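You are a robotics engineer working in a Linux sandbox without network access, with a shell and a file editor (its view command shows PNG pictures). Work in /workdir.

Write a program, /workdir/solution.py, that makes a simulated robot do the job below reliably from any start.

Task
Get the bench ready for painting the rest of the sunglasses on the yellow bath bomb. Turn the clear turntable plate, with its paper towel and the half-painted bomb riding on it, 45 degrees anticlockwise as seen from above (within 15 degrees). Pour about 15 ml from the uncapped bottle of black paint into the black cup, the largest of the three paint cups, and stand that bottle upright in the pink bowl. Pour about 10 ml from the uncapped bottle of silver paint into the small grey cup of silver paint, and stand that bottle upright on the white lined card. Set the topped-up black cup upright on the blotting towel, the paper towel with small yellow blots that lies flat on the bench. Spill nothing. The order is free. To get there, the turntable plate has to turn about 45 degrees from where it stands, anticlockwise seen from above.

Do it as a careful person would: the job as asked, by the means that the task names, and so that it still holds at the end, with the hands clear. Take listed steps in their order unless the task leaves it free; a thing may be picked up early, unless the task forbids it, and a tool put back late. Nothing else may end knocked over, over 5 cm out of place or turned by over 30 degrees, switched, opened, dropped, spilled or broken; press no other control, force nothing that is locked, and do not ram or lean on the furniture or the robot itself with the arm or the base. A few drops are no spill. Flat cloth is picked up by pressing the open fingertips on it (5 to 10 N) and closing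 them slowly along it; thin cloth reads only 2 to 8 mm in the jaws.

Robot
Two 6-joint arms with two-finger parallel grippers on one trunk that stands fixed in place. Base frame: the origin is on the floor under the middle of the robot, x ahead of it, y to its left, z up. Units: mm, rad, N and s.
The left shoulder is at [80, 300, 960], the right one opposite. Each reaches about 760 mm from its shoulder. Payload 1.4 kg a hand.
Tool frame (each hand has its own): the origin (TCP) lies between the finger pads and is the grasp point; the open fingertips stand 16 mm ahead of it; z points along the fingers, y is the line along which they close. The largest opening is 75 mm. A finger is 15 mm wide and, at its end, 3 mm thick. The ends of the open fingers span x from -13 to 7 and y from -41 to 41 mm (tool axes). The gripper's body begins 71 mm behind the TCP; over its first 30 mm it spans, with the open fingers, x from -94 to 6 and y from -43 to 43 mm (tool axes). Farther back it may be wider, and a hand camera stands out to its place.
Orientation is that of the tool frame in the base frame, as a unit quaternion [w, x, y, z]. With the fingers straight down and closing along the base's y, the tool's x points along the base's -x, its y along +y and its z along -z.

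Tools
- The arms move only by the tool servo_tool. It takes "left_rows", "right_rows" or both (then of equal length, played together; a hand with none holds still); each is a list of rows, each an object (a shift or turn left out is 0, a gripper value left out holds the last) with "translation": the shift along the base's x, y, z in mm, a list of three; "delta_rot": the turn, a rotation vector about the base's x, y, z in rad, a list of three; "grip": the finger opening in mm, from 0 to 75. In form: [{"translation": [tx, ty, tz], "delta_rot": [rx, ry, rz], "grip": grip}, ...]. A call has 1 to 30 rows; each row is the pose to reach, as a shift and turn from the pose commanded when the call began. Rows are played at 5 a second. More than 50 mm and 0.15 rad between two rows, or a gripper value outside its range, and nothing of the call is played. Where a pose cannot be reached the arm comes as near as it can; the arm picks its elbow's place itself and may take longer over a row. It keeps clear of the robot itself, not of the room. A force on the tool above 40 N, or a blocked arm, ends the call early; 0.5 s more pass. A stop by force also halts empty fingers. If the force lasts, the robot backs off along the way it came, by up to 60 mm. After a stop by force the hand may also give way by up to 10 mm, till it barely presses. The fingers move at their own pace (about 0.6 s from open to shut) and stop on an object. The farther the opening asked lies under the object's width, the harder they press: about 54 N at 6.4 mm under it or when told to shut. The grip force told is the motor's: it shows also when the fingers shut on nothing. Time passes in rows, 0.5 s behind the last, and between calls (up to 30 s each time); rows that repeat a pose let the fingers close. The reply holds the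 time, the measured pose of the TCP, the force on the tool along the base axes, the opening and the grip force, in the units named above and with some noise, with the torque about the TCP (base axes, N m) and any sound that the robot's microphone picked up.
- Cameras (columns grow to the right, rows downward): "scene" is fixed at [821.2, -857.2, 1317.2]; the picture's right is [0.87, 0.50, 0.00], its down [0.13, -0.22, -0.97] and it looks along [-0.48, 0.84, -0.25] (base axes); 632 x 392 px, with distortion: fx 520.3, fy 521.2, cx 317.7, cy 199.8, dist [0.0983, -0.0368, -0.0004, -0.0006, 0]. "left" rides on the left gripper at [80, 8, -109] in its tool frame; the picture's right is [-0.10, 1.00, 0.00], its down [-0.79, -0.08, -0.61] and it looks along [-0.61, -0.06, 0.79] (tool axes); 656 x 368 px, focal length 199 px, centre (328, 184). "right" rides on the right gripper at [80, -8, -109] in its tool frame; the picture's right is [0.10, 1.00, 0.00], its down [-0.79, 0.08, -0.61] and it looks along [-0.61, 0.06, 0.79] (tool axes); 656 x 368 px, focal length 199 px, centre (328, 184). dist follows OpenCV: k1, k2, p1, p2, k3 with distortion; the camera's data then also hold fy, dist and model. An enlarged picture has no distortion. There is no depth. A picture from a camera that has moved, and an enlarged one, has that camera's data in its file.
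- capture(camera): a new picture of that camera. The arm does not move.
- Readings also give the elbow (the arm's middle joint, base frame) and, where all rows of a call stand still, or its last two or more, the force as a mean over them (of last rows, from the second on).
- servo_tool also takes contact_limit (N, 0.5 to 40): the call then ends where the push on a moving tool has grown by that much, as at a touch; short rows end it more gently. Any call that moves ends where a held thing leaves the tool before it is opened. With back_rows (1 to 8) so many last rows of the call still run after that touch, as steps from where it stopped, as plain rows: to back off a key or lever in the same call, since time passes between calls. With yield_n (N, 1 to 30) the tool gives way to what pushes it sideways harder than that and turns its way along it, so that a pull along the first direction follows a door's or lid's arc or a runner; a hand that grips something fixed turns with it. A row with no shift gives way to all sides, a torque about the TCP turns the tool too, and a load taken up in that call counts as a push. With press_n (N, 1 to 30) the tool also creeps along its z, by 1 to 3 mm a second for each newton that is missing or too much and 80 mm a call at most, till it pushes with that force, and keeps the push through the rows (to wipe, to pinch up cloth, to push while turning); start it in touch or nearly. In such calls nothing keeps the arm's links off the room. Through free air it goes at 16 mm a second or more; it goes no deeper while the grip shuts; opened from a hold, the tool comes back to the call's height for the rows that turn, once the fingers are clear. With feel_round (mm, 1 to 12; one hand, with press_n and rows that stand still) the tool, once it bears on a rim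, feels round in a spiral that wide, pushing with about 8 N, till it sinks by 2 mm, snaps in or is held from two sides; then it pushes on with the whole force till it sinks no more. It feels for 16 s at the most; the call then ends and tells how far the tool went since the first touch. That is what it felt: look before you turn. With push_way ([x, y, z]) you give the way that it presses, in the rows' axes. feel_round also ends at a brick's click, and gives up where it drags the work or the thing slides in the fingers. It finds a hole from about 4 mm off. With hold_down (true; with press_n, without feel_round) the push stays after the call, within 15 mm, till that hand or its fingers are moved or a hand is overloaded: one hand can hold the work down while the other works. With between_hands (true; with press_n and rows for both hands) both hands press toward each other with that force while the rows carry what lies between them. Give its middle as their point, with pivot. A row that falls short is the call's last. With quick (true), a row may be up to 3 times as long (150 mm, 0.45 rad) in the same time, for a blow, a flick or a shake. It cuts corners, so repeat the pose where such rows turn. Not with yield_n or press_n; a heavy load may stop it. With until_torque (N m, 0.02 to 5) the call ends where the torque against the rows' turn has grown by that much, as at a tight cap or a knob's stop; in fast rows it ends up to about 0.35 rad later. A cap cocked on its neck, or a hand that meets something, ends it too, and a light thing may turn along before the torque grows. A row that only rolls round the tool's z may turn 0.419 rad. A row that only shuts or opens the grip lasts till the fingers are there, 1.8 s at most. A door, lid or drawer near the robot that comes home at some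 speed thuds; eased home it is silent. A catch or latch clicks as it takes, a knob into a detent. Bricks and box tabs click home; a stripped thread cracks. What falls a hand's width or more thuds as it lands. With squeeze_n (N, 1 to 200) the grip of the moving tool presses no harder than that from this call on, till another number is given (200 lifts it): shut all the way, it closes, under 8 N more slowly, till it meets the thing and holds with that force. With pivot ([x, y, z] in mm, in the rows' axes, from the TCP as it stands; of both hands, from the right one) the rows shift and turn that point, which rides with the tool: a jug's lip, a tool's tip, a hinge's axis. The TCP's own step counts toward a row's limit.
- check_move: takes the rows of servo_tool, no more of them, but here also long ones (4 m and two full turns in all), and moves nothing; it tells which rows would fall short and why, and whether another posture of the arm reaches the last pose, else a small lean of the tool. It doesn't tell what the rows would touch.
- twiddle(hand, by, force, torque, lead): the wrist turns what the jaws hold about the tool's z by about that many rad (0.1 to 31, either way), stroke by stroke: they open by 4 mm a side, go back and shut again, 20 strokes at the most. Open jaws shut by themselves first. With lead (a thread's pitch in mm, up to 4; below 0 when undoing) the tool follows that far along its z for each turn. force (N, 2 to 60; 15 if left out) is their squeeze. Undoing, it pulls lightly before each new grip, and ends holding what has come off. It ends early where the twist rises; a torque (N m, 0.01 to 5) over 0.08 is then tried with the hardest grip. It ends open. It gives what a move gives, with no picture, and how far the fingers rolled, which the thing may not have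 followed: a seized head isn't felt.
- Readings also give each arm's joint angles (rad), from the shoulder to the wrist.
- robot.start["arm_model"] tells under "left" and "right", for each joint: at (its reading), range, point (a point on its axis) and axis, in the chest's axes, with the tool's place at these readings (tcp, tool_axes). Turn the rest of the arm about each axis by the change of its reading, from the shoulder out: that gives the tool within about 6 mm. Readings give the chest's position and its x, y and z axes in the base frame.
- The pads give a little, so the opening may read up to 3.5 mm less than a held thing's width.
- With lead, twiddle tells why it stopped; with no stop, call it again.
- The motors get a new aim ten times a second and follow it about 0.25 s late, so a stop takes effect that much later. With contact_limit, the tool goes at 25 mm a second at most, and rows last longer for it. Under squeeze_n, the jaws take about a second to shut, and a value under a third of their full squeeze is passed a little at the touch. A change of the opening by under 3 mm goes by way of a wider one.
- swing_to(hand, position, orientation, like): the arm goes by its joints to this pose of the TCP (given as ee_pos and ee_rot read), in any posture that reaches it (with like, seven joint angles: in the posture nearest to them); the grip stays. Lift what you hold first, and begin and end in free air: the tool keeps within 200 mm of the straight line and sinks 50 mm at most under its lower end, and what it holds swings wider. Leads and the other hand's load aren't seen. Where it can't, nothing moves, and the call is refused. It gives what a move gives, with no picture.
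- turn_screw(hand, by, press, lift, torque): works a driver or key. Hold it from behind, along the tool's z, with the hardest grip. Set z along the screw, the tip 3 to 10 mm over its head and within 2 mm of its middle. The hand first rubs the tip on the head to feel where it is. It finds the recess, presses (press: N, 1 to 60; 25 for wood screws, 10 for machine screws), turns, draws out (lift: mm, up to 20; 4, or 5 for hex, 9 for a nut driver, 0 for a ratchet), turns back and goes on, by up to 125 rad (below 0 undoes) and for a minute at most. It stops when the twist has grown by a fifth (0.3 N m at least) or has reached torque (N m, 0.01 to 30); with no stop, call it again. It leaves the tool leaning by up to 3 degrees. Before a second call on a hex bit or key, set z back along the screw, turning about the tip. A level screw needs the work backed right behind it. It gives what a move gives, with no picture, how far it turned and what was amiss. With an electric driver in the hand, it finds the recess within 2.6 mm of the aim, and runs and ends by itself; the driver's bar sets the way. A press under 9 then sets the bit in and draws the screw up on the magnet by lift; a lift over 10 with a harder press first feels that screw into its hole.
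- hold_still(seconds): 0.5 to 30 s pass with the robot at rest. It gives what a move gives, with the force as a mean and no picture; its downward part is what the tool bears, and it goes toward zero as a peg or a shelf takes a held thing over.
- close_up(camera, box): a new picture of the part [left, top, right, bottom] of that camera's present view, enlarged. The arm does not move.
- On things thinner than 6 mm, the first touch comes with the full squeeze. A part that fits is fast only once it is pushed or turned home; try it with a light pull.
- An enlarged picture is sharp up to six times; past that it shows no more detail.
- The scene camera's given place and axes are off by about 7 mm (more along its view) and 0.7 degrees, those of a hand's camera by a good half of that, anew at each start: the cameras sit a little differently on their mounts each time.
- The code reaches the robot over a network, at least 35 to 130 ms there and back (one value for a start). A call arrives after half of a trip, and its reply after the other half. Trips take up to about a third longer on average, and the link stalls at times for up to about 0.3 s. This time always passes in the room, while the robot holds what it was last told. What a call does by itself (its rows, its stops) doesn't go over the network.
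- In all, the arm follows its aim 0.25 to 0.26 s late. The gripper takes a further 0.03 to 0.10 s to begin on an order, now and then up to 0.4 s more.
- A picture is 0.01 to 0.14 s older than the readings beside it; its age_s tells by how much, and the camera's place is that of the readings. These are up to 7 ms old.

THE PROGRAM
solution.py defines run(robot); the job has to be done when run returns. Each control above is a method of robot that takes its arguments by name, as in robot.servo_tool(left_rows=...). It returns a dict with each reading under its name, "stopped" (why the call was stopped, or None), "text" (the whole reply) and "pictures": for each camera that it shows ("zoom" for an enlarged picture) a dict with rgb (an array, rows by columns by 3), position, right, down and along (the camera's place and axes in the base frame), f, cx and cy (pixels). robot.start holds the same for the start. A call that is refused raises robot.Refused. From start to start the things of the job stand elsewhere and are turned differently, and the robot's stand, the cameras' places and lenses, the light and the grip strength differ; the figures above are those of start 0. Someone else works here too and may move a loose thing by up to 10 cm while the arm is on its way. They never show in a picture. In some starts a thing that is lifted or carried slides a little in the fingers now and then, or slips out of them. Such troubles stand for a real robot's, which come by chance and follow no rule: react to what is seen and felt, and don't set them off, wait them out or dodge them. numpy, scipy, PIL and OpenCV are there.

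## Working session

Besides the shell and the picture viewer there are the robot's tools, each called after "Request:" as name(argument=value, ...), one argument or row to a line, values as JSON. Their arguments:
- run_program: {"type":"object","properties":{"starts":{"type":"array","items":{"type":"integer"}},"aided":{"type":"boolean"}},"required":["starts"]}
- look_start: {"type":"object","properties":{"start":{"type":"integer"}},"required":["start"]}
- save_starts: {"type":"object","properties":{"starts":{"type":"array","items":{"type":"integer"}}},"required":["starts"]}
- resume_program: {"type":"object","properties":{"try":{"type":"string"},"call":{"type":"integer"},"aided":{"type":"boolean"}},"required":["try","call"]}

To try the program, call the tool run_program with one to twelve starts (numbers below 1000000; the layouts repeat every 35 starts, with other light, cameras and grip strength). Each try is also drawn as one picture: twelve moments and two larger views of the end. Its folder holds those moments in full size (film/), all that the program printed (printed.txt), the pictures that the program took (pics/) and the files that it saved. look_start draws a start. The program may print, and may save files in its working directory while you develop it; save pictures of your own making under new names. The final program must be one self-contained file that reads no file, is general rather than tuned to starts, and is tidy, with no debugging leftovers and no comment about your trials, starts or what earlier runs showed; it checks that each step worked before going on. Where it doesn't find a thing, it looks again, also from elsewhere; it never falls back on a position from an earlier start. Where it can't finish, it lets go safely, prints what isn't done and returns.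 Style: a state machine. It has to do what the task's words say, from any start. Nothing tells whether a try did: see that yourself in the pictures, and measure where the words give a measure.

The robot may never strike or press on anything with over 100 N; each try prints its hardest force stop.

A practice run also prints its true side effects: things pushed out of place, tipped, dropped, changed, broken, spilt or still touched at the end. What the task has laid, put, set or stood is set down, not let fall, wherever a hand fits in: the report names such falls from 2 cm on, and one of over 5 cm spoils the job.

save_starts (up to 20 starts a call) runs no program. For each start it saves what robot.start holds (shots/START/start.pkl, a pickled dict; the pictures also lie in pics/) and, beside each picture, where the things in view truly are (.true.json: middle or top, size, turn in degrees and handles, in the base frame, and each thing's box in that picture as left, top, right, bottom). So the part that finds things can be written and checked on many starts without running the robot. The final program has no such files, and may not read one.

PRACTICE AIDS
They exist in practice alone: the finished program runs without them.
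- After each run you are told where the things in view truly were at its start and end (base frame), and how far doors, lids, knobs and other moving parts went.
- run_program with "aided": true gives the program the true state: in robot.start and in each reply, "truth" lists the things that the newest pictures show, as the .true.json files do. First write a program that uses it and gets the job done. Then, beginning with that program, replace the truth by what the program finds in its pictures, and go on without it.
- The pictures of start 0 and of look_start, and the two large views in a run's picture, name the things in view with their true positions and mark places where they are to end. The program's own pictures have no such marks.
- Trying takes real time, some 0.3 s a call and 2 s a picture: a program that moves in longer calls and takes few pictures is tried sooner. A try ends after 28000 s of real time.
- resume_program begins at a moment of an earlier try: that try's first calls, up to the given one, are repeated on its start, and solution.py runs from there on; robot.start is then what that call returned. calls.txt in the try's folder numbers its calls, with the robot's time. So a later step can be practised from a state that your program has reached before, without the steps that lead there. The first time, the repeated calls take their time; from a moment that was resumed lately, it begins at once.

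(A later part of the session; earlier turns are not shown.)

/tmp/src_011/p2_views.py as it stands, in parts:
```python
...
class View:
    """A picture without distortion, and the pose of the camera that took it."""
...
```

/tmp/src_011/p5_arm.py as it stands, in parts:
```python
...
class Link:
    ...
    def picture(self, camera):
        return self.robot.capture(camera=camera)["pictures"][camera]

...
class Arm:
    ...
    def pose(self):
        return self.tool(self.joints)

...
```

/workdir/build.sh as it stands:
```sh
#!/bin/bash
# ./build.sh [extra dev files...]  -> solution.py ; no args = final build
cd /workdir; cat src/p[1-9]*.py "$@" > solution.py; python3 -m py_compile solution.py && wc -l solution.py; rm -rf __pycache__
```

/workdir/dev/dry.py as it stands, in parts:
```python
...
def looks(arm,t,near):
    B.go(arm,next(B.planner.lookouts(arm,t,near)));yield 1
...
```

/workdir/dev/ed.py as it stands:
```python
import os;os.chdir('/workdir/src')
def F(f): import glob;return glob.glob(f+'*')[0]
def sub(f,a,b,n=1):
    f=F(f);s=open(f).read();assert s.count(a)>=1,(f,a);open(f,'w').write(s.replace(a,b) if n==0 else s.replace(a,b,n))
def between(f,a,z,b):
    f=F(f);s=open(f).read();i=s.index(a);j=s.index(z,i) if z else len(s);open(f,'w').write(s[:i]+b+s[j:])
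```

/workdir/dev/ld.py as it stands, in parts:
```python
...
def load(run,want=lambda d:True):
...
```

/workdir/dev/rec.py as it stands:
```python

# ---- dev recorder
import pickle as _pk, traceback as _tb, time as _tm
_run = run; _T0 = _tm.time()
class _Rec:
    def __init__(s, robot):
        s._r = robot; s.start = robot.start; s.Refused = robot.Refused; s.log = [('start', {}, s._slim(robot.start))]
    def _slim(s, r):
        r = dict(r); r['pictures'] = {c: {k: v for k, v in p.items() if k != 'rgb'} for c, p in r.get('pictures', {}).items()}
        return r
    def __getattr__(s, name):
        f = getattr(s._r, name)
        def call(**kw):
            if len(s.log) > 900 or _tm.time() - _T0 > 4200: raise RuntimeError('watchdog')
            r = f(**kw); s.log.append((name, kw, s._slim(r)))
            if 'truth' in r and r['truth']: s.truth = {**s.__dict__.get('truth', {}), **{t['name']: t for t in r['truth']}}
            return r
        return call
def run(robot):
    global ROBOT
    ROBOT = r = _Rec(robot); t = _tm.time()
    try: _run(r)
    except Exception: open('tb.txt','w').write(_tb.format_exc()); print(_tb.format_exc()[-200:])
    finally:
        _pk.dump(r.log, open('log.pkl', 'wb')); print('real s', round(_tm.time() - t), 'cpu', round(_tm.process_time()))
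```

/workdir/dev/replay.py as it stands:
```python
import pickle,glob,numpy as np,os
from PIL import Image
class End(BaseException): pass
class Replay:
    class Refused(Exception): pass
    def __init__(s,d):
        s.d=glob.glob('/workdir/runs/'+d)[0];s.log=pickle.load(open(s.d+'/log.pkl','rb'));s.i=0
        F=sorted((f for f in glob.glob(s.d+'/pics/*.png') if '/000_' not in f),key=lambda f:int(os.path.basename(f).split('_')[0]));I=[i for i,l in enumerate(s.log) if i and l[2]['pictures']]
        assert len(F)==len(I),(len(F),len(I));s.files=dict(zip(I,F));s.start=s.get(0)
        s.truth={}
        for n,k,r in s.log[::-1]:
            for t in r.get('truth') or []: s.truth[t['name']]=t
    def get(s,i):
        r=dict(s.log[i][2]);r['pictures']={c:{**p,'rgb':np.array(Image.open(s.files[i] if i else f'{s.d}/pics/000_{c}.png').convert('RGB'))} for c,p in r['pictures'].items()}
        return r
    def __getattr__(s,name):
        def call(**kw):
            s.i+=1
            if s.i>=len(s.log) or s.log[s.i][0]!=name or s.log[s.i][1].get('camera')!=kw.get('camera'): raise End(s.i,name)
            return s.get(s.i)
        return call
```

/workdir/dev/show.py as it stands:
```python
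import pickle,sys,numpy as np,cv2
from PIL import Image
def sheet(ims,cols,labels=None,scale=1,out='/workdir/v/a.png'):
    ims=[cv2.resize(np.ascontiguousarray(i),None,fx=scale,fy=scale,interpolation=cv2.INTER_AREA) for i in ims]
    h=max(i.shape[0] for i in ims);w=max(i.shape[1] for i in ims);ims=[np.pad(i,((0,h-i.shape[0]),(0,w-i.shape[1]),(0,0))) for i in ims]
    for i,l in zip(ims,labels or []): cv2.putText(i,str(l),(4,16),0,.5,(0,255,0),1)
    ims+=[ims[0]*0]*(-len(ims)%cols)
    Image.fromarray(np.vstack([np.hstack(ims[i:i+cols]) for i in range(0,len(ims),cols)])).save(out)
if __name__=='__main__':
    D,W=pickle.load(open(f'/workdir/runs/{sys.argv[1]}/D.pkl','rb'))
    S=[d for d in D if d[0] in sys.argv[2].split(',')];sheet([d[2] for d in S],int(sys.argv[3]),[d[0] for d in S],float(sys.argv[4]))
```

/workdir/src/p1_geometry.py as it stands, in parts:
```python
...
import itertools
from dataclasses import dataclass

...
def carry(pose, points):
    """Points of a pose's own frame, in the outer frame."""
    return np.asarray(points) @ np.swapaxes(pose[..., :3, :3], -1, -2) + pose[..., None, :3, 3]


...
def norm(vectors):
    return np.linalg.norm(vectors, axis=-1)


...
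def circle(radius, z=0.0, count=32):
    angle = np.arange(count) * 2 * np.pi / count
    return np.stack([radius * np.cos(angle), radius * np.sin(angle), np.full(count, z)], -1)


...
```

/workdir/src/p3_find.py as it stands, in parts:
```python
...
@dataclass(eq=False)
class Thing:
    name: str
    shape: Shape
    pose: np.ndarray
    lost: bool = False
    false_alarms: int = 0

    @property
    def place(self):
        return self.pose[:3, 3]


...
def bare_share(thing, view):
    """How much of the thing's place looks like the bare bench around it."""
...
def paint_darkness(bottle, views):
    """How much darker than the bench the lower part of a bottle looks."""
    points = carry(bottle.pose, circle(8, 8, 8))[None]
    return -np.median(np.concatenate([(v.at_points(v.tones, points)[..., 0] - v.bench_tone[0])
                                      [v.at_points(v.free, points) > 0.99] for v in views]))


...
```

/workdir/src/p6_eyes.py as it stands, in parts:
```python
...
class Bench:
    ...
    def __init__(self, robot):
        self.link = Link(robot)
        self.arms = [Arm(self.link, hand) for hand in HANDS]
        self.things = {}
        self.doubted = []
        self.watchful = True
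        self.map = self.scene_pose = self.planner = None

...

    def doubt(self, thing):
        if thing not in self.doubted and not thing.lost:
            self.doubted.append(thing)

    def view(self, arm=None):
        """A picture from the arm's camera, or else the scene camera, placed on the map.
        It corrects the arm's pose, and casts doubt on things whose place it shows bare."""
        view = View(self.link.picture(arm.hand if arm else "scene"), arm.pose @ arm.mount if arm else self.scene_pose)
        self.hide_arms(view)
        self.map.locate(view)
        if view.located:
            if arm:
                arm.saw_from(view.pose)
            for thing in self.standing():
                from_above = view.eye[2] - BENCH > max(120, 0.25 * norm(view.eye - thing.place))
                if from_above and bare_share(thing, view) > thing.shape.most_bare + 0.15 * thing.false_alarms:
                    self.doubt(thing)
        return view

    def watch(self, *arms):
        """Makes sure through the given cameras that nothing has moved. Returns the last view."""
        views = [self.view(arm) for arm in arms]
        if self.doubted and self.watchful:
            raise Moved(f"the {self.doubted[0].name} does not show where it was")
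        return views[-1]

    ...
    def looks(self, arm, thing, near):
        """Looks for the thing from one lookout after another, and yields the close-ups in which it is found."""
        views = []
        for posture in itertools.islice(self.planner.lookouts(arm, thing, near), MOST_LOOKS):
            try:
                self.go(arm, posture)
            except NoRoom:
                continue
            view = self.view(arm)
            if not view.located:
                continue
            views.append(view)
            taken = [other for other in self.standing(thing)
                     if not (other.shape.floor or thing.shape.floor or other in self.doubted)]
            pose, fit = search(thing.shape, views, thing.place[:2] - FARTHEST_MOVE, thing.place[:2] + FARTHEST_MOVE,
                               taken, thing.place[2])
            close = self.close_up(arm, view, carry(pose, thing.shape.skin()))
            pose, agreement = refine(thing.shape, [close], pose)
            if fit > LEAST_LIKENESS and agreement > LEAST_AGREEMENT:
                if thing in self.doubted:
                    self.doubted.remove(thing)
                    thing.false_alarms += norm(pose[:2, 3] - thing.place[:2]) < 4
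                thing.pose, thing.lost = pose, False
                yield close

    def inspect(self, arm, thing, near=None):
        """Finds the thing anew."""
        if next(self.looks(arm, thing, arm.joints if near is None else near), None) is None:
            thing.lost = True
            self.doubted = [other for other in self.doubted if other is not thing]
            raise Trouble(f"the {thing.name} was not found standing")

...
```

```bash
cd /workdir; cp -r src /tmp/src_013; cat > /tmp/e.py <<'EOF'
exec(open('/workdir/dev/ed.py').read())
sub('p3','''    """How much darker than the bench the lower part of a bottle looks."""
    points = carry(bottle.pose, circle(8, 8, 8))[None]''','''    """How much darker than the bench the surface of the paint in a bottle looks."""
    points = carry(bottle.pose, circle(8, 42, 8))[None]''')
sub('p1','from dataclasses import dataclass','from dataclasses import dataclass, field')
sub('p3','''class Thing:
    name: str''','''class Thing:
    """False alarms tell, by camera, how bare the thing's place has looked though the thing stood there."""
    name: str''')
sub('p3','    false_alarms: int = 0','    false_alarms: dict = field(default_factory=dict)')
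sub('p6','self.doubted = []','self.doubted = {}')
sub('p6','''    def doubt(self, thing):
        if thing not in self.doubted and not thing.lost:
            self.doubted.append(thing)
''','''    def doubt(self, thing, alarm=()):
        if not thing.lost:
            self.doubted.setdefault(thing, {}).update(alarm)
''')
sub('p6','''        view = View(self.link.picture(arm.hand if arm else "scene"), arm.pose @ arm.mount if arm else self.scene_pose)
''','''        camera, pose = (arm.hand, arm.pose @ arm.mount) if arm else ("scene", self.scene_pose)
        view = View(self.link.picture(camera), pose)
''')
sub('p6','''                if from_above and bare_share(thing, view) > thing.shape.most_bare + 0.15 * thing.false_alarms:
                    self.doubt(thing)
''','''                share = bare_share(thing, view)
                if from_above and share > max(thing.shape.most_bare, thing.false_alarms.get(camera, 0) + 0.15):
                    self.doubt(thing, {camera: share})
''')
sub('p6','{self.doubted[0].name}','{next(iter(self.doubted)).name}')
sub('p6','''                if thing in self.doubted:
                    self.doubted.remove(thing)
                    thing.false_alarms += norm(pose[:2, 3] - thing.place[:2]) < 4
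''','''                alarms = self.doubted.pop(thing, {})
                if norm(pose[:2, 3] - thing.place[:2]) < 4:
                    thing.false_alarms.update(alarms)
''')
sub('p6','''            self.doubted = [other for other in self.doubted if other is not thing]
''','''            self.doubted.pop(thing, None)
''')
EOF
python3 /tmp/e.py; grep -n "doubted\|false_alarms" src/*.py dev/*.py | cut -c1-170; ls runs | tail -30; cat runs/013_start13/printed.txt | head -40
```

```text
src/p3_find.py:112:    false_alarms: dict = field(default_factory=dict)
src/p6_eyes.py:23:        self.doubted = {}
src/p6_eyes.py:90:            self.doubted.setdefault(thing, {}).update(alarm)
src/p6_eyes.py:105:                if from_above and share > max(thing.shape.most_bare, thing.false_alarms.get(camera, 0) + 0.15):
src/p6_eyes.py:112:        if self.doubted and self.watchful:
src/p6_eyes.py:113:            raise Moved(f"the {next(iter(self.doubted)).name} does not show where it was")
src/p6_eyes.py:144:                     if not (other.shape.floor or thing.shape.floor or other in self.doubted)]
src/p6_eyes.py:150:                alarms = self.doubted.pop(thing, {})
src/p6_eyes.py:152:                    thing.false_alarms.update(alarms)
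src/p6_eyes.py:160:            self.doubted.pop(thing, None)
src/p7_job.py:304:        """Takes stock after a trouble: what is still held, and where the doubted things are."""
src/p7_job.py:312:        for thing in list(bench.doubted):
011_start11
011_start12
011_start2
011_start26
011_start28
011_start3
011_start5
011_start6
011_start7
011_start9
012_start10
012_start11
012_start13
012_start14
012_start15
012_start16
012_start5
012_start9
013_start13
013_start14
013_start15
013_start16
013_start17
013_start18
013_start19
013_start20
013_start21
013_start22
013_start23
013_start24
CHOOSE: the silver bottle does not show where it was
dose 8.7 84.9; dose 11.5 86.3; dose 14.0 87.3; The bench is ready for painting.
clock 395.1 pics 107
real s 1294 cpu 69
```

```bash
cd /workdir; cat dev/ld.py; cat > dev/mv.py <<'EOF'
# which things moved (truth) between successive sightings, and when
import pickle,glob,sys,numpy as np
for d in sorted(glob.glob('/workdir/runs/'+sys.argv[1])):
    try: log=pickle.load(open(d+'/log.pkl','rb'))
    except Exception: continue
    last={};first={};out=[]
    for i,(n,kw,r) in enumerate(log):
        for t in r.get('truth') or []:
            c=t.get('centre') or t.get('top')
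            if c is None: continue
            c=np.array(c,float)
            if t['name'] in last and t['name'] not in first and np.linalg.norm((c-last[t['name']])[:2])>8:
                first[t['name']]=1; out.append('%s@%d dz%.0f'%(t['name'][:14],i,c[2]-last[t['name']][2]))
            last.setdefault(t['name'],c)
    print(d.split('/')[-1],out)
EOF
OMP_NUM_THREADS=1 python3 dev/mv.py '01[0-3]*' | cut -c1-220
```

```text
import sys,time,pickle,glob,os
sys.path[:0]=['/workdir/dev']
exec(''.join(open(f).read() for f in sorted(glob.glob('/workdir/src/p[1-9]*.py'))))
from show import sheet
from PIL import Image
from replay import Replay
np.set_printoptions(precision=1,suppress=True,linewidth=200)
SH={n:s for n,s,_ in SOUGHT}
def load(run,want=lambda d:True):
    R=Replay(run);D=pickle.load(open(R.d+'/D.pkl','rb'))[0]
    for d in D:
        if not want(d): continue
        p=list(R.get(d['call'])['pictures'].values())[0];v=View(p,d['pose'])
        for k in d:
            if k!='free': setattr(v,k,d[k])
        v.free=np.unpackbits(d['free'])[:v.free.size].reshape(v.free.shape).astype('f4');v.W={n:Thing(n,SH[n],p) for n,p in d['things'].items()};v.run=run
        yield v
010_start0 ['lid@0 dz0', 'silver paint b@97 dz113', 'empty portion @170 dz0', 'black paint bo@191 dz121', 'black paint cu@305 dz195', 'brown paint cu@327 dz0']
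010_start1 ['lid@0 dz0', 'round bath bom@6 dz0', 'silver paint b@103 dz95', 'empty portion @180 dz0', 'black paint bo@194 dz127', 'black paint cu@324 dz136']
010_start10 ['lid@0 dz0', 'silver paint b@90 dz118', 'black paint bo@191 dz123', 'empty portion @191 dz0', 'black paint cu@393 dz149']
010_start21 ['lid@3 dz0', 'silver paint b@119 dz113', 'empty portion @198 dz0', 'black paint bo@210 dz120']
010_start4 ['lid@0 dz0', 'silver paint b@90 dz106', 'empty portion @145 dz0', 'black paint bo@165 dz119', 'black paint cu@278 dz115']
010_start8 ['lid@0 dz0', 'sprayed paper @68 dz0', 'silver paint b@103 dz110', 'black paint bo@192 dz120', 'black paint cu@308 dz143', 'empty portion @308 dz0']
011_start11 ['lid@0 dz0', 'silver paint b@118 dz125', 'black paint bo@226 dz131', 'black paint cu@390 dz194', 'empty portion @393 dz0']
011_start12 ['lid@0 dz0', 'silver paint b@88 dz118', 'empty portion @175 dz0', 'black paint bo@197 dz128', 'black paint cu@307 dz145']
011_start2 ['lid@0 dz0', 'silver paint b@93 dz123', 'empty portion @303 dz0', 'black paint bo@322 dz140']
011_start26 ['lid@0 dz0', 'round bath bom@6 dz0', 'silver paint b@88 dz123', 'empty portion @283 dz0', 'black paint bo@302 dz132', 'black paint cu@392 dz149']
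011_start28 ['lid@0 dz0', 'silver paint b@90 dz125', 'black paint bo@175 dz135', 'black paint cu@284 dz150', 'empty portion @284 dz0']
011_start3 ['lid@0 dz0', 'silver paint b@89 dz126', 'black paint bo@199 dz130', 'empty portion @202 dz0', 'black paint cu@472 dz142']
011_start5 ['lid@0 dz0', 'silver paint b@90 dz117', 'empty portion @158 dz0', 'black paint bo@180 dz131']
011_start6 ['lid@0 dz0', 'silver paint b@101 dz118', 'empty portion @167 dz0', 'black paint bo@187 dz133', 'black paint cu@306 dz153']
011_start7 ['lid@0 dz0', 'silver paint b@90 dz115', 'black paint bo@181 dz123', 'black paint cu@405 dz155', 'empty portion @405 dz0']
011_start9 ['lid@0 dz0', 'silver paint b@120 dz117', 'black paint bo@227 dz131', 'black paint cu@338 dz192', 'empty portion @341 dz0', 'brown paint cu@354 dz0']
012_start10 ['lid@0 dz0', 'sprayed paper @46 dz0']
012_start11 ['lid@0 dz0']
012_start13 ['lid@0 dz0', 'sprayed paper @50 dz0']
012_start14 ['lid@0 dz0']
012_start15 ['lid@0 dz0', 'sprayed paper @48 dz0']
012_start16 ['lid@0 dz0', 'sprayed paper @46 dz0']
012_start5 ['lid@0 dz0']
012_start9 ['lid@0 dz0', 'sprayed paper @48 dz0']
013_start13 ['lid@0 dz0', 'sprayed paper @54 dz0', 'silver paint b@87 dz119', 'empty portion @136 dz0', 'black paint bo@152 dz129', 'black paint cu@238 dz154']
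013_start14 ['lid@0 dz0', 'silver paint b@82 dz121', 'empty portion @148 dz0', 'black paint bo@167 dz136', 'black paint cu@271 dz150']
013_start15 ['lid@0 dz0', 'sprayed paper @48 dz0', 'empty portion @65 dz0', 'black paint bo@81 dz127', 'silver paint b@164 dz129', 'black paint cu@247 dz155']
013_start16 ['lid@0 dz0', 'silver paint b@81 dz108', 'empty portion @147 dz0', 'black paint bo@168 dz122', 'black paint cu@310 dz140']
013_start17 ['lid@0 dz0', 'silver paint b@82 dz124', 'black paint bo@236 dz121', 'black paint cu@416 dz138', 'empty portion @416 dz0']
013_start18 ['lid@0 dz0', 'sprayed paper @48 dz0', 'silver paint b@82 dz114', 'black paint bo@185 dz121', 'black paint cu@290 dz185', 'empty portion @293 dz0']
013_start19 ['lid@3 dz0', 'sprayed paper @48 dz0', 'silver paint b@83 dz120', 'empty portion @184 dz0', 'black paint bo@196 dz130', 'black paint cu@528 dz146']
013_start20 ['lid@0 dz0', 'silver paint b@80 dz116', 'empty portion @147 dz0', 'black paint bo@163 dz126', 'black paint cu@275 dz147', 'brown paint cu@294 dz0']
013_start21 ['lid@3 dz0', 'silver paint b@77 dz122', 'empty portion @150 dz0', 'black paint bo@160 dz125', 'black paint cu@399 dz145']
013_start22 ['lid@0 dz0', 'sprayed paper @46 dz0', 'silver paint b@81 dz117', 'black paint bo@178 dz128', 'black paint cu@303 dz143', 'empty portion @303 dz0']
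013_start23 ['lid@0 dz0', 'sprayed paper @47 dz0', 'silver paint b@81 dz118', 'empty portion @191 dz0', 'black paint bo@203 dz117', 'black paint cu@365 dz186']
013_start24 ['lid@0 dz0', 'silver paint b@128 dz123', 'empty portion @234 dz0', 'black paint bo@251 dz124', 'black paint cu@373 dz145']
```

```bash
cd /workdir; cat > /tmp/q.py <<'EOF'
import pickle,numpy as np
for d in ['010_start0','011_start9','013_start20','013_start15']:
    log=pickle.load(open('runs/'+d+'/log.pkl','rb'))
    seen=set()
    for i,(n,kw,r) in enumerate(log):
        for t in r.get('truth') or []:
            if t['name'].startswith(('brown paint','empty portion')):
                k=(t['name'],tuple(np.round(np.array(t['centre'])/2)*2))
                if k not in seen: seen.add(k); print(d,i,t['name'],t['centre'],t.get('size'))
EOF
python3 /tmp/q.py; grep -n "^2[789][0-9] \|^30[0-9] " runs/013_start20/trace.txt | cut -c1-200 | head -70
```

```text
010_start0 2 empty portion cup [755.0, 335.0, 914.0] [56.0, 54.0, 28.0]
010_start0 16 brown paint cup [822.0, 183.0, 914.0] [54.0, 53.0, 27.0]
010_start0 170 empty portion cup [840.0, 320.0, 914.0] [56.0, 54.0, 28.0]
010_start0 318 brown paint cup [822.0, 182.0, 914.0] [54.0, 53.0, 27.0]
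010_start0 319 brown paint cup [823.0, 182.0, 914.0] [54.0, 53.0, 27.0]
010_start0 321 brown paint cup [823.0, 181.0, 914.0] [54.0, 53.0, 27.0]
010_start0 325 brown paint cup [826.0, 180.0, 914.0] [54.0, 53.0, 27.0]
010_start0 326 brown paint cup [828.0, 181.0, 914.0] [54.0, 53.0, 27.0]
010_start0 328 brown paint cup [830.0, 178.0, 914.0] [54.0, 53.0, 27.0]
010_start0 329 brown paint cup [831.0, 178.0, 914.0] [54.0, 53.0, 27.0]
010_start0 330 brown paint cup [832.0, 179.0, 914.0] [54.0, 53.0, 27.0]
011_start9 2 empty portion cup [755.0, 335.0, 914.0] [56.0, 54.0, 28.0]
011_start9 39 brown paint cup [822.0, 183.0, 914.0] [54.0, 53.0, 27.0]
011_start9 341 empty portion cup [840.0, 320.0, 914.0] [56.0, 54.0, 28.0]
011_start9 352 brown paint cup [825.0, 182.0, 914.0] [54.0, 53.0, 27.0]
011_start9 353 brown paint cup [828.0, 180.0, 914.0] [54.0, 53.0, 27.0]
011_start9 354 brown paint cup [831.0, 181.0, 914.0] [54.0, 53.0, 27.0]
011_start9 355 brown paint cup [831.0, 182.0, 914.0] [54.0, 53.0, 27.0]
011_start9 357 brown paint cup [832.0, 183.0, 914.0] [54.0, 53.0, 27.0]
013_start20 2 empty portion cup [755.0, 335.0, 914.0] [56.0, 54.0, 28.0]
013_start20 38 brown paint cup [822.0, 183.0, 914.0] [54.0, 53.0, 27.0]
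013_start20 147 empty portion cup [840.0, 320.0, 914.0] [56.0, 54.0, 28.0]
013_start20 290 brown paint cup [822.0, 182.0, 914.0] [54.0, 53.0, 27.0]
013_start20 291 brown paint cup [824.0, 185.0, 914.0] [54.0, 53.0, 27.0]
013_start20 292 brown paint cup [826.0, 185.0, 914.0] [54.0, 53.0, 27.0]
013_start20 293 brown paint cup [829.0, 186.0, 914.0] [54.0, 53.0, 27.0]
013_start20 294 brown paint cup [831.0, 184.0, 914.0] [54.0, 53.0, 27.0]
013_start20 297 brown paint cup [832.0, 182.0, 914.0] [54.0, 53.0, 27.0]
013_start20 299 brown paint cup [833.0, 181.0, 914.0] [54.0, 53.0, 27.0]
013_start15 2 empty portion cup [755.0, 335.0, 914.0] [56.0, 54.0, 28.0]
013_start15 39 brown paint cup [822.0, 183.0, 914.0] [54.0, 53.0, 27.0]
013_start15 65 empty portion cup [840.0, 320.0, 914.0] [56.0, 54.0, 28.0]
279:270 423.9 view left True [-1.   0.1 -0.2  0.   0.  -0.2]  held [493.2  16.6 917.6] 0.43 TRUE [490.0, 6.0, 918.0] 0 w 59.90
280:272 427.4   move 60 [ 1.  -0.2  6.2 -0.5 -0.8  0.1] sag [ 0 -8 -3 -5  3  4]
281:273 427.4 view left True [ 1.3  1.1 -1.2 -0.   0.   0.2]  held [492.8  18.6 925.6] 0.97 TRUE [490.0, 8.0, 926.0] 1 w 59.90
282:274 427.4   edges held [ 2.9  1.5 -0.4 -0.  -1.9 -0. ] 0.91
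283:274 427.4 == PLACE black cup
284:275 433.1   went left [ 600.3  323.5 1071.5] [0.05, 0.54, -0.57, -0.78, -0.04, -0.03]
285:276 433.1 view left True [ 0.5 -0.3  1.7  0.  -0.1  0. ]  held [ 601.   323.  1066.7] 0.94 TRUE [604.0, 308.0, 1065.0] 1 w 59.90
286:276 433.1   search [721.  168.7] 0.00 0.67
287:277 433.1   refine [718.4 166.7] 1.11 0.90
288:277 433.1 INSPECTED blotting towel [718.4 166.7 900. ] 1.11 TRUE [719.0, 149.0, 900.0] None
289:278 437.4   went left [666.1 165.2 958.6] [-0.2, 0.88, -0.73, -0.96, -0.11, -0.09]
290:279 437.4 view None True [-0.2 -0.1  0.2 -0.  -0.  -0. ] 
291:280 437.4 view right True [-0.2  0.1 -0.1  0.  -0.  -0.1] 
292:281 437.4 view left True [ 0.3  2.5 -2.   0.1  0.2  0.2]  held [666.4 167.9 949.3] 0.97 TRUE [665.0, 152.0, 949.0] 3 w 59.90
293:282 437.4   edges held [ 1.4  2.3 -3.5 -0.5  1.8  0. ] 0.93
294:283 441.3   move 90 [ 0.9 -0.5  5.2 -0.2 -0.4 -0.1] sag [ 1 -9 -3 -8  2  1]
295:284 441.3 view left True [-0.8  0.7  0.4 -0.  -0.1 -0. ]  held [664.8 166.8 932.4] 0.38 TRUE [662.0, 152.0, 933.0] 1 w 59.90
296:285 441.3   edges held [-1.1  0.5  0.4 -0.3  0.6  0. ] 0.96
297:286 443.5   move 60 [-0.8  0.3 -2.  -0.1  0.6 -0. ] sag [ 1 -6 -7  0 -1  2]
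298:287 445.0   move 60 [ 0.2  0.1 -3.6 -0.1  0.2 -0.1] sag [ 2 -2 -5 -4 -3  2]
299:288 446.6   move 60 [0.2 0.8 0.2 0.1 0.2 0. ] sag [  3   0 -11   2  -3   1]
300:288 446.6   settle [ 1.7 -1.1 -5.4 -0.2 -0.3 -0.1] -> [0.2 0.8 0.2 0.1 0.2 0. ]
301:289 448.2   move 60 [ 0.4  0.7 -1.6  0.1  0.1  0. ] sag [  4   2 -11   1  -2   1]
302:290 449.8   move 60 [-0.2 -0.4 -1.9  0.1  0.1 -0.1] sag [  3   4 -10   0  -2   0]
303:291 451.2   grip 75.00 w 74.90 f 0.00 z 926.40
304:297 460.8   move 60 [ 0.3  1.3 -1.1  0.   0.2 -0. ] sag [  2 -11   1  -3  -1   2]
305:298 462.9   move 90 [-1.1 -0.3  0.9  0.1  0.2 -0.1] sag [  1 -12  -1   3   0   1]
306:299 465.6   went left [ 534.6  105.2 1058.4] [-0.34, 0.57, -0.65, -0.57, -0.24, -0.28]
307:300 465.6 view left True [ 0.9 -0.8  1.5  0.1 -0.2  0.1] 
308:300 465.6   search [662.6 165.7] 0.00 0.62
309:301 465.6   refine [661.4 165.2] -0.00 0.71
310:301 465.6 INSPECTED black cup [661.4 165.2 901. ] -0.00 TRUE [662.0, 149.0, 919.0] 0
311:301 465.6 == CHOOSE black cup
312:302 470.1   went left [ 253.1  300.7 1125. ] [0.0, -0.45, 0.05, -0.15, 0.0, 0.0]
313:303 470.1 view None True [-0.  -0.   0.4 -0.   0.  -0. ] 
314:304 470.1 view left True [-1.5 -0.5 -1.9 -0.3 -0.4 -0.3] 
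315:305 470.1 view right True [ 0.5  0.1  0.3 -0.  -0.1 -0. ] 
316:305 470.1 == FINISH black cup
```

```bash
cd /workdir; cat > /tmp/q.py <<'EOF'
import pickle,numpy as np,glob
for d in sorted(glob.glob('runs/01[013]*')):
    log=pickle.load(open(d+'/log.pkl','rb'))
    out=[];clock=0;bl=[]
    for i,(n,kw,r) in enumerate(log):
        clock=r.get('clock',clock)
        for t in r.get('truth') or []:
            if t['name'].startswith(('brown paint')): out.append((clock,t['centre'][:2],t.get('turn')))
            if t['name'].startswith(('blotting')): bl.append(t['centre'][:2])
    if not out: continue
    c0=np.array(out[0][1]); s=[(round(c-clock),round(float(np.linalg.norm(np.array(p)-c0)))) for c,p,_ in out if c>clock-60]
    print(d[5:],sorted(set(s)),'blot',np.array(bl[-1])-bl[0], out[0][2],out[-1][2])
EOF
python3 /tmp/q.py | cut -c1-250; ls runs/013_start20; cat runs/013_start20/report.txt 2>/dev/null | head
```

```text
010_start0 [(-57, 0), (-56, 0), (-54, 0), (-51, 0), (-49, 0), (-47, 0), (-36, 0), (-32, 0), (-30, 0), (-29, 0), (-27, 1), (-26, 1), (-24, 1), (-23, 2), (-21, 1), (-20, 1), (-18, 1), (-17, 5), (-15, 6), (-14, 8), (-12, 9), (-11, 10), (-9, 11), (-7, 10
010_start1 [(-59, 0), (-57, 0), (-56, 0), (-54, 0), (-53, 0), (-51, 0), (-50, 0), (-48, 0), (-46, 0), (-44, 0), (-42, 0), (-40, 0), (-36, 0), (-32, 0), (-29, 0), (-27, 0), (-25, 0), (-24, 1), (-22, 1), (-21, 1), (-20, 1), (-18, 1), (-16, 1), (-15, 1)
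010_start10 [(-58, 0), (-55, 0), (-54, 0), (-52, 0), (-51, 0), (-49, 0), (-47, 0), (-44, 0), (-42, 0), (-40, 0), (-35, 0), (-31, 0), (-28, 0), (-25, 0), (-24, 0), (-22, 1), (-21, 0), (-20, 0), (-18, 0), (-17, 0), (-15, 0), (-13, 0), (-12, 0), (-10, 0
010_start21 [(-58, 0), (-48, 0), (-44, 0), (-41, 0), (-39, 0), (-38, 0), (-36, 0), (-35, 0), (-33, 0), (-32, 0), (-27, 0), (-22, 0), (-13, 0), (-10, 0), (-6, 0), (-5, 0), (-3, 0), (-2, 0), (0, 0)] blot [0. 0.] None None
010_start4 [(-59, 0), (-57, 0), (-56, 0), (-54, 0), (-53, 0), (-51, 0), (-49, 0), (-48, 0), (-46, 0), (-44, 0), (-32, 0), (-28, 0), (-25, 0), (-23, 0), (-22, 0), (-20, 1), (-19, 1), (-17, 1), (-15, 1), (-14, 1), (-12, 1), (-11, 1), (-9, 1), (-8, 1), 
010_start8 [(-37, 0), (-33, 0), (-29, 0), (-27, 0), (-26, 0), (-24, 0), (-23, 0), (-21, 0), (-20, 0), (-18, 0), (-17, 0), (-15, 0), (-14, 0), (-12, 0), (-10, 0), (-9, 0), (-7, 0), (-4, 0)] blot [0. 0.] None None
011_start11 [(-59, 0), (-57, 0), (-56, 0), (-54, 0), (-52, 0), (-33, 0), (-31, 0), (-29, 0), (-28, 0), (-26, 0), (-24, 0), (-22, 0), (-21, 0), (-19, 0), (-18, 0), (-15, 0), (-14, 0), (-12, 0), (-10, 0)] blot [0. 0.] None None
011_start12 [(-58, 0), (-56, 0), (-55, 0), (-53, 0), (-51, 0), (-50, 0), (-48, 0), (-45, 0), (-43, 0), (-41, 0), (-37, 0), (-32, 0), (-28, 0), (-26, 0), (-25, 0), (-23, 0), (-22, 0), (-20, 0), (-18, 0), (-17, 0), (-15, 0), (-13, 0), (-12, 0), (-10, 0
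011_start2 [(-42, 0), (-39, 0), (-37, 0), (-36, 0), (-34, 0), (-32, 0), (-31, 0), (-29, 0), (-28, 0), (-26, 0), (-24, 0), (-21, 0), (-19, 0), (-17, 0), (-15, 0), (-13, 0), (-11, 0), (-9, 0), (-6, 0), (-4, 0), (-2, 0), (0, 0)] blot [0. 0.] None None
011_start26 [(-60, 0), (-58, 0), (-57, 0), (-55, 0), (-54, 0), (-52, 0), (-50, 0), (-48, 0), (-46, 0), (-44, 0), (-40, 0), (-35, 0), (-32, 0), (-30, 0), (-28, 1), (-27, 1), (-25, 1), (-24, 1), (-22, 0), (-20, 0), (-19, 0), (-17, 0), (-16, 1), (-14, 1
011_start28 [(-59, 0), (-58, 0), (-56, 0), (-55, 0), (-53, 0), (-50, 0), (-48, 0), (-46, 0), (-41, 0), (-37, 0), (-33, 0), (-31, 0), (-30, 0), (-28, 0), (-27, 0), (-25, 0), (-23, 0), (-22, 0), (-20, 0), (-19, 0), (-17, 0), (-16, 0), (-14, 0), (-13, 0
011_start3 [(-60, 0), (-58, 0), (-56, 0), (-55, 0), (-52, 0), (-50, 0), (-47, 0), (-46, 0), (-40, 0), (-36, 0), (-32, 0), (-29, 2), (-28, 1), (-26, 1), (-24, 1), (-23, 1), (-21, 2), (-20, 2), (-18, 2), (-16, 2), (-15, 2), (-13, 2), (-12, 2), (-10, 2)
011_start5 [(-55, 0), (-30, 0), (-27, 0), (-24, 0), (-22, 0), (-20, 0), (-16, 0)] blot [0. 0.] None None
011_start6 [(-56, 0), (-54, 0), (-52, 0), (-51, 0), (-49, 0), (-48, 0), (-46, 0), (-44, 0), (-41, 0), (-40, 0), (-35, 0), (-31, 0), (-27, 0), (-25, 0), (-24, 6), (-22, 5), (-20, 6), (-19, 5), (-18, 5), (-16, 5), (-14, 5), (-13, 5), (-11, 5), (-10, 5)
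011_start7 [(-59, 0), (-57, 0), (-56, 0), (-54, 0), (-52, 0), (-49, 0), (-47, 0), (-42, 0), (-37, 0), (-33, 0), (-31, 0), (-29, 0), (-27, 0), (-25, 0), (-23, 0), (-21, 0), (-19, 0), (-18, 0), (-16, 0), (-14, 0), (-13, 0), (-11, 0), (-10, 0), (-7, 0),
011_start9 [(-59, 11), (-57, 11), (-55, 11), (-35, 11), (-33, 11), (-31, 11), (-30, 11), (-28, 11), (-26, 11), (-24, 11), (-23, 11), (-21, 11), (-19, 11), (-18, 11), (-16, 11), (-14, 11), (-12, 11), (-10, 11)] blot [0. 0.] None None
013_start13 [(-59, 0), (-57, 0), (-56, 0), (-54, 0), (-53, 0), (-51, 0), (-49, 0), (-46, 0), (-45, 0), (-40, 0), (-36, 0), (-32, 0), (-30, 0), (-28, 0), (-27, 0), (-25, 0), (-23, 0), (-22, 0), (-20, 0), (-19, 0), (-17, 0), (-16, 0), (-14, 0), (-12, 0
013_start14 [(-36, 0), (-32, 0), (-29, 0), (-27, 1), (-25, 1), (-24, 1), (-22, 1), (-20, 1), (-19, 1), (-17, 1), (-16, 1), (-14, 1), (-12, 1), (-11, 1), (-9, 1), (-7, 1), (-4, 1)] blot [0. 0.] None None
013_start15 [(-59, 0), (-58, 0), (-52, 0), (-47, 0), (-44, 0), (-34, 0), (-31, 0), (-29, 0), (-27, 0), (-26, 0), (-24, 0), (-22, 0), (-21, 0), (-19, 0), (-18, 0), (-16, 0), (-14, 0), (-13, 0), (-11, 0), (-10, 0), (-7, 0), (-5, 0)] blot [0. 0.] None N
013_start16 [(-53, 0), (-49, 0), (-47, 0), (-37, 0), (-33, 0), (-29, 0), (-29, 1), (-27, 1), (-26, 1), (-24, 1), (-22, 1), (-21, 1), (-19, 1), (-18, 1), (-16, 1), (-15, 1), (-13, 1), (-12, 1), (-10, 1), (-8, 1), (-5, 1)] blot [0. 0.] None None
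013_start17 [(-53, 0), (-51, 0), (-49, 0), (-47, 0), (-42, 0), (-37, 0), (-34, 0), (-32, 0), (-30, 2), (-29, 2), (-27, 2), (-26, 2), (-24, 2), (-22, 2), (-20, 2), (-19, 2), (-17, 2), (-16, 2), (-14, 2), (-12, 2), (-11, 2), (-9, 2), (-7, 2), (-4, 2)] 
013_start18 [(-58, 0), (-55, 0), (-54, 0), (-52, 0), (-51, 0), (-49, 0), (-47, 0), (-45, 0), (-43, 0), (-41, 0), (-30, 0), (-27, 0), (-25, 0), (-23, 0), (-22, 6), (-20, 6), (-18, 6), (-17, 6), (-15, 5), (-14, 5), (-12, 5), (-11, 5), (-9, 5), (-7, 5),
013_start19 [(-60, 0), (-58, 0), (-56, 0), (-55, 0), (-53, 0), (-51, 0), (-49, 0), (-48, 0), (-45, 0), (-43, 0), (-42, 0), (-36, 0), (-32, 0), (-28, 0), (-26, 0), (-24, 0), (-23, 0), (-21, 0), (-20, 0), (-18, 0), (-16, 0), (-15, 0), (-13, 0), (-11, 0
013_start20 [(-60, 0), (-57, 0), (-56, 0), (-54, 0), (-52, 0), (-51, 0), (-49, 0), (-46, 0), (-44, 0), (-43, 0), (-37, 0), (-33, 0), (-29, 0), (-27, 0), (-25, 0), (-24, 0), (-22, 0), (-20, 1), (-19, 3), (-17, 4), (-16, 8), (-14, 9), (-12, 9), (-11, 1
013_start21 [(-54, 0), (-52, 0), (-50, 0), (-48, 0), (-47, 0), (-44, 0), (-43, 0), (-41, 0), (-36, 0), (-31, 0), (-27, 0), (-25, 0), (-24, 6), (-22, 6), (-20, 6), (-19, 6), (-17, 6), (-16, 6), (-14, 6), (-12, 6), (-11, 6), (-9, 6), (-7, 6), (-4, 6)] 
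013_start22 [(-55, 0), (-54, 0), (-52, 0), (-50, 0), (-49, 0), (-46, 0), (-44, 0), (-43, 0), (-37, 0), (-33, 0), (-30, 0), (-28, 0), (-26, 0), (-25, 0), (-23, 0), (-22, 0), (-20, 0), (-19, 0), (-17, 0), (-15, 0), (-14, 0), (-12, 0), (-11, 0), (-9, 0)
013_start23 [(-49, 0), (-47, 0), (-45, 0), (-43, 0), (-41, 0), (-30, 0), (-27, 0), (-25, 2), (-23, 2), (-22, 2), (-20, 2), (-19, 2), (-17, 2), (-16, 2), (-14, 2), (-12, 2), (-11, 2), (-9, 2), (-7, 2), (-5, 2)] blot [0. 0.] None None
013_start24 [(-60, 0), (-58, 0), (-57, 0), (-55, 0), (-54, 0), (-51, 0), (-50, 0), (-48, 0), (-43, 0), (-34, 0), (-31, 0), (-29, 0), (-27, 4), (-26, 5), (-24, 5), (-22, 5), (-20, 5), (-19, 5), (-17, 5), (-16, 5), (-14, 5), (-13, 5), (-11, 5), (-10, 5
D.pkl
calls.txt
film
film.png
log.pkl
pics
printed.txt
solution.py
trace.txt
```

```bash
cd /workdir
./build.sh dev/trace.py dev/rec.py; OMP_NUM_THREADS=1 timeout 500 python3 dev/dry.py 013_start15 2>&1 | tail -8
```

```text
1867 solution.py
push the plate 1.4 ['left'] [[0.34, -0.83, -0.44], [0.72, 0.53, -0.45]]; handle the silver bottle 13.0 ['left'] ; pour into the silver cup 3.1 [] ; pour into the silver cup 3.1 [] ; pour into the silver cup 3.1 [] ; pour into the silver cup 3.1 [] ; pour into the silver cup 3.1 [] ; handle the black bottle 14.9 ['left'] ; pour into the black cup 2.7 [] ; pour into the black cup 2.7 [] ; pour into the black cup 2.7 [] ; pour into the black cup 2.7 [] ; pour into the black cup 2.7 [] ; handle the black cup 8.0 ['left'] ; The bench is ready for painting.
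[120, 257.59999999999997]
```

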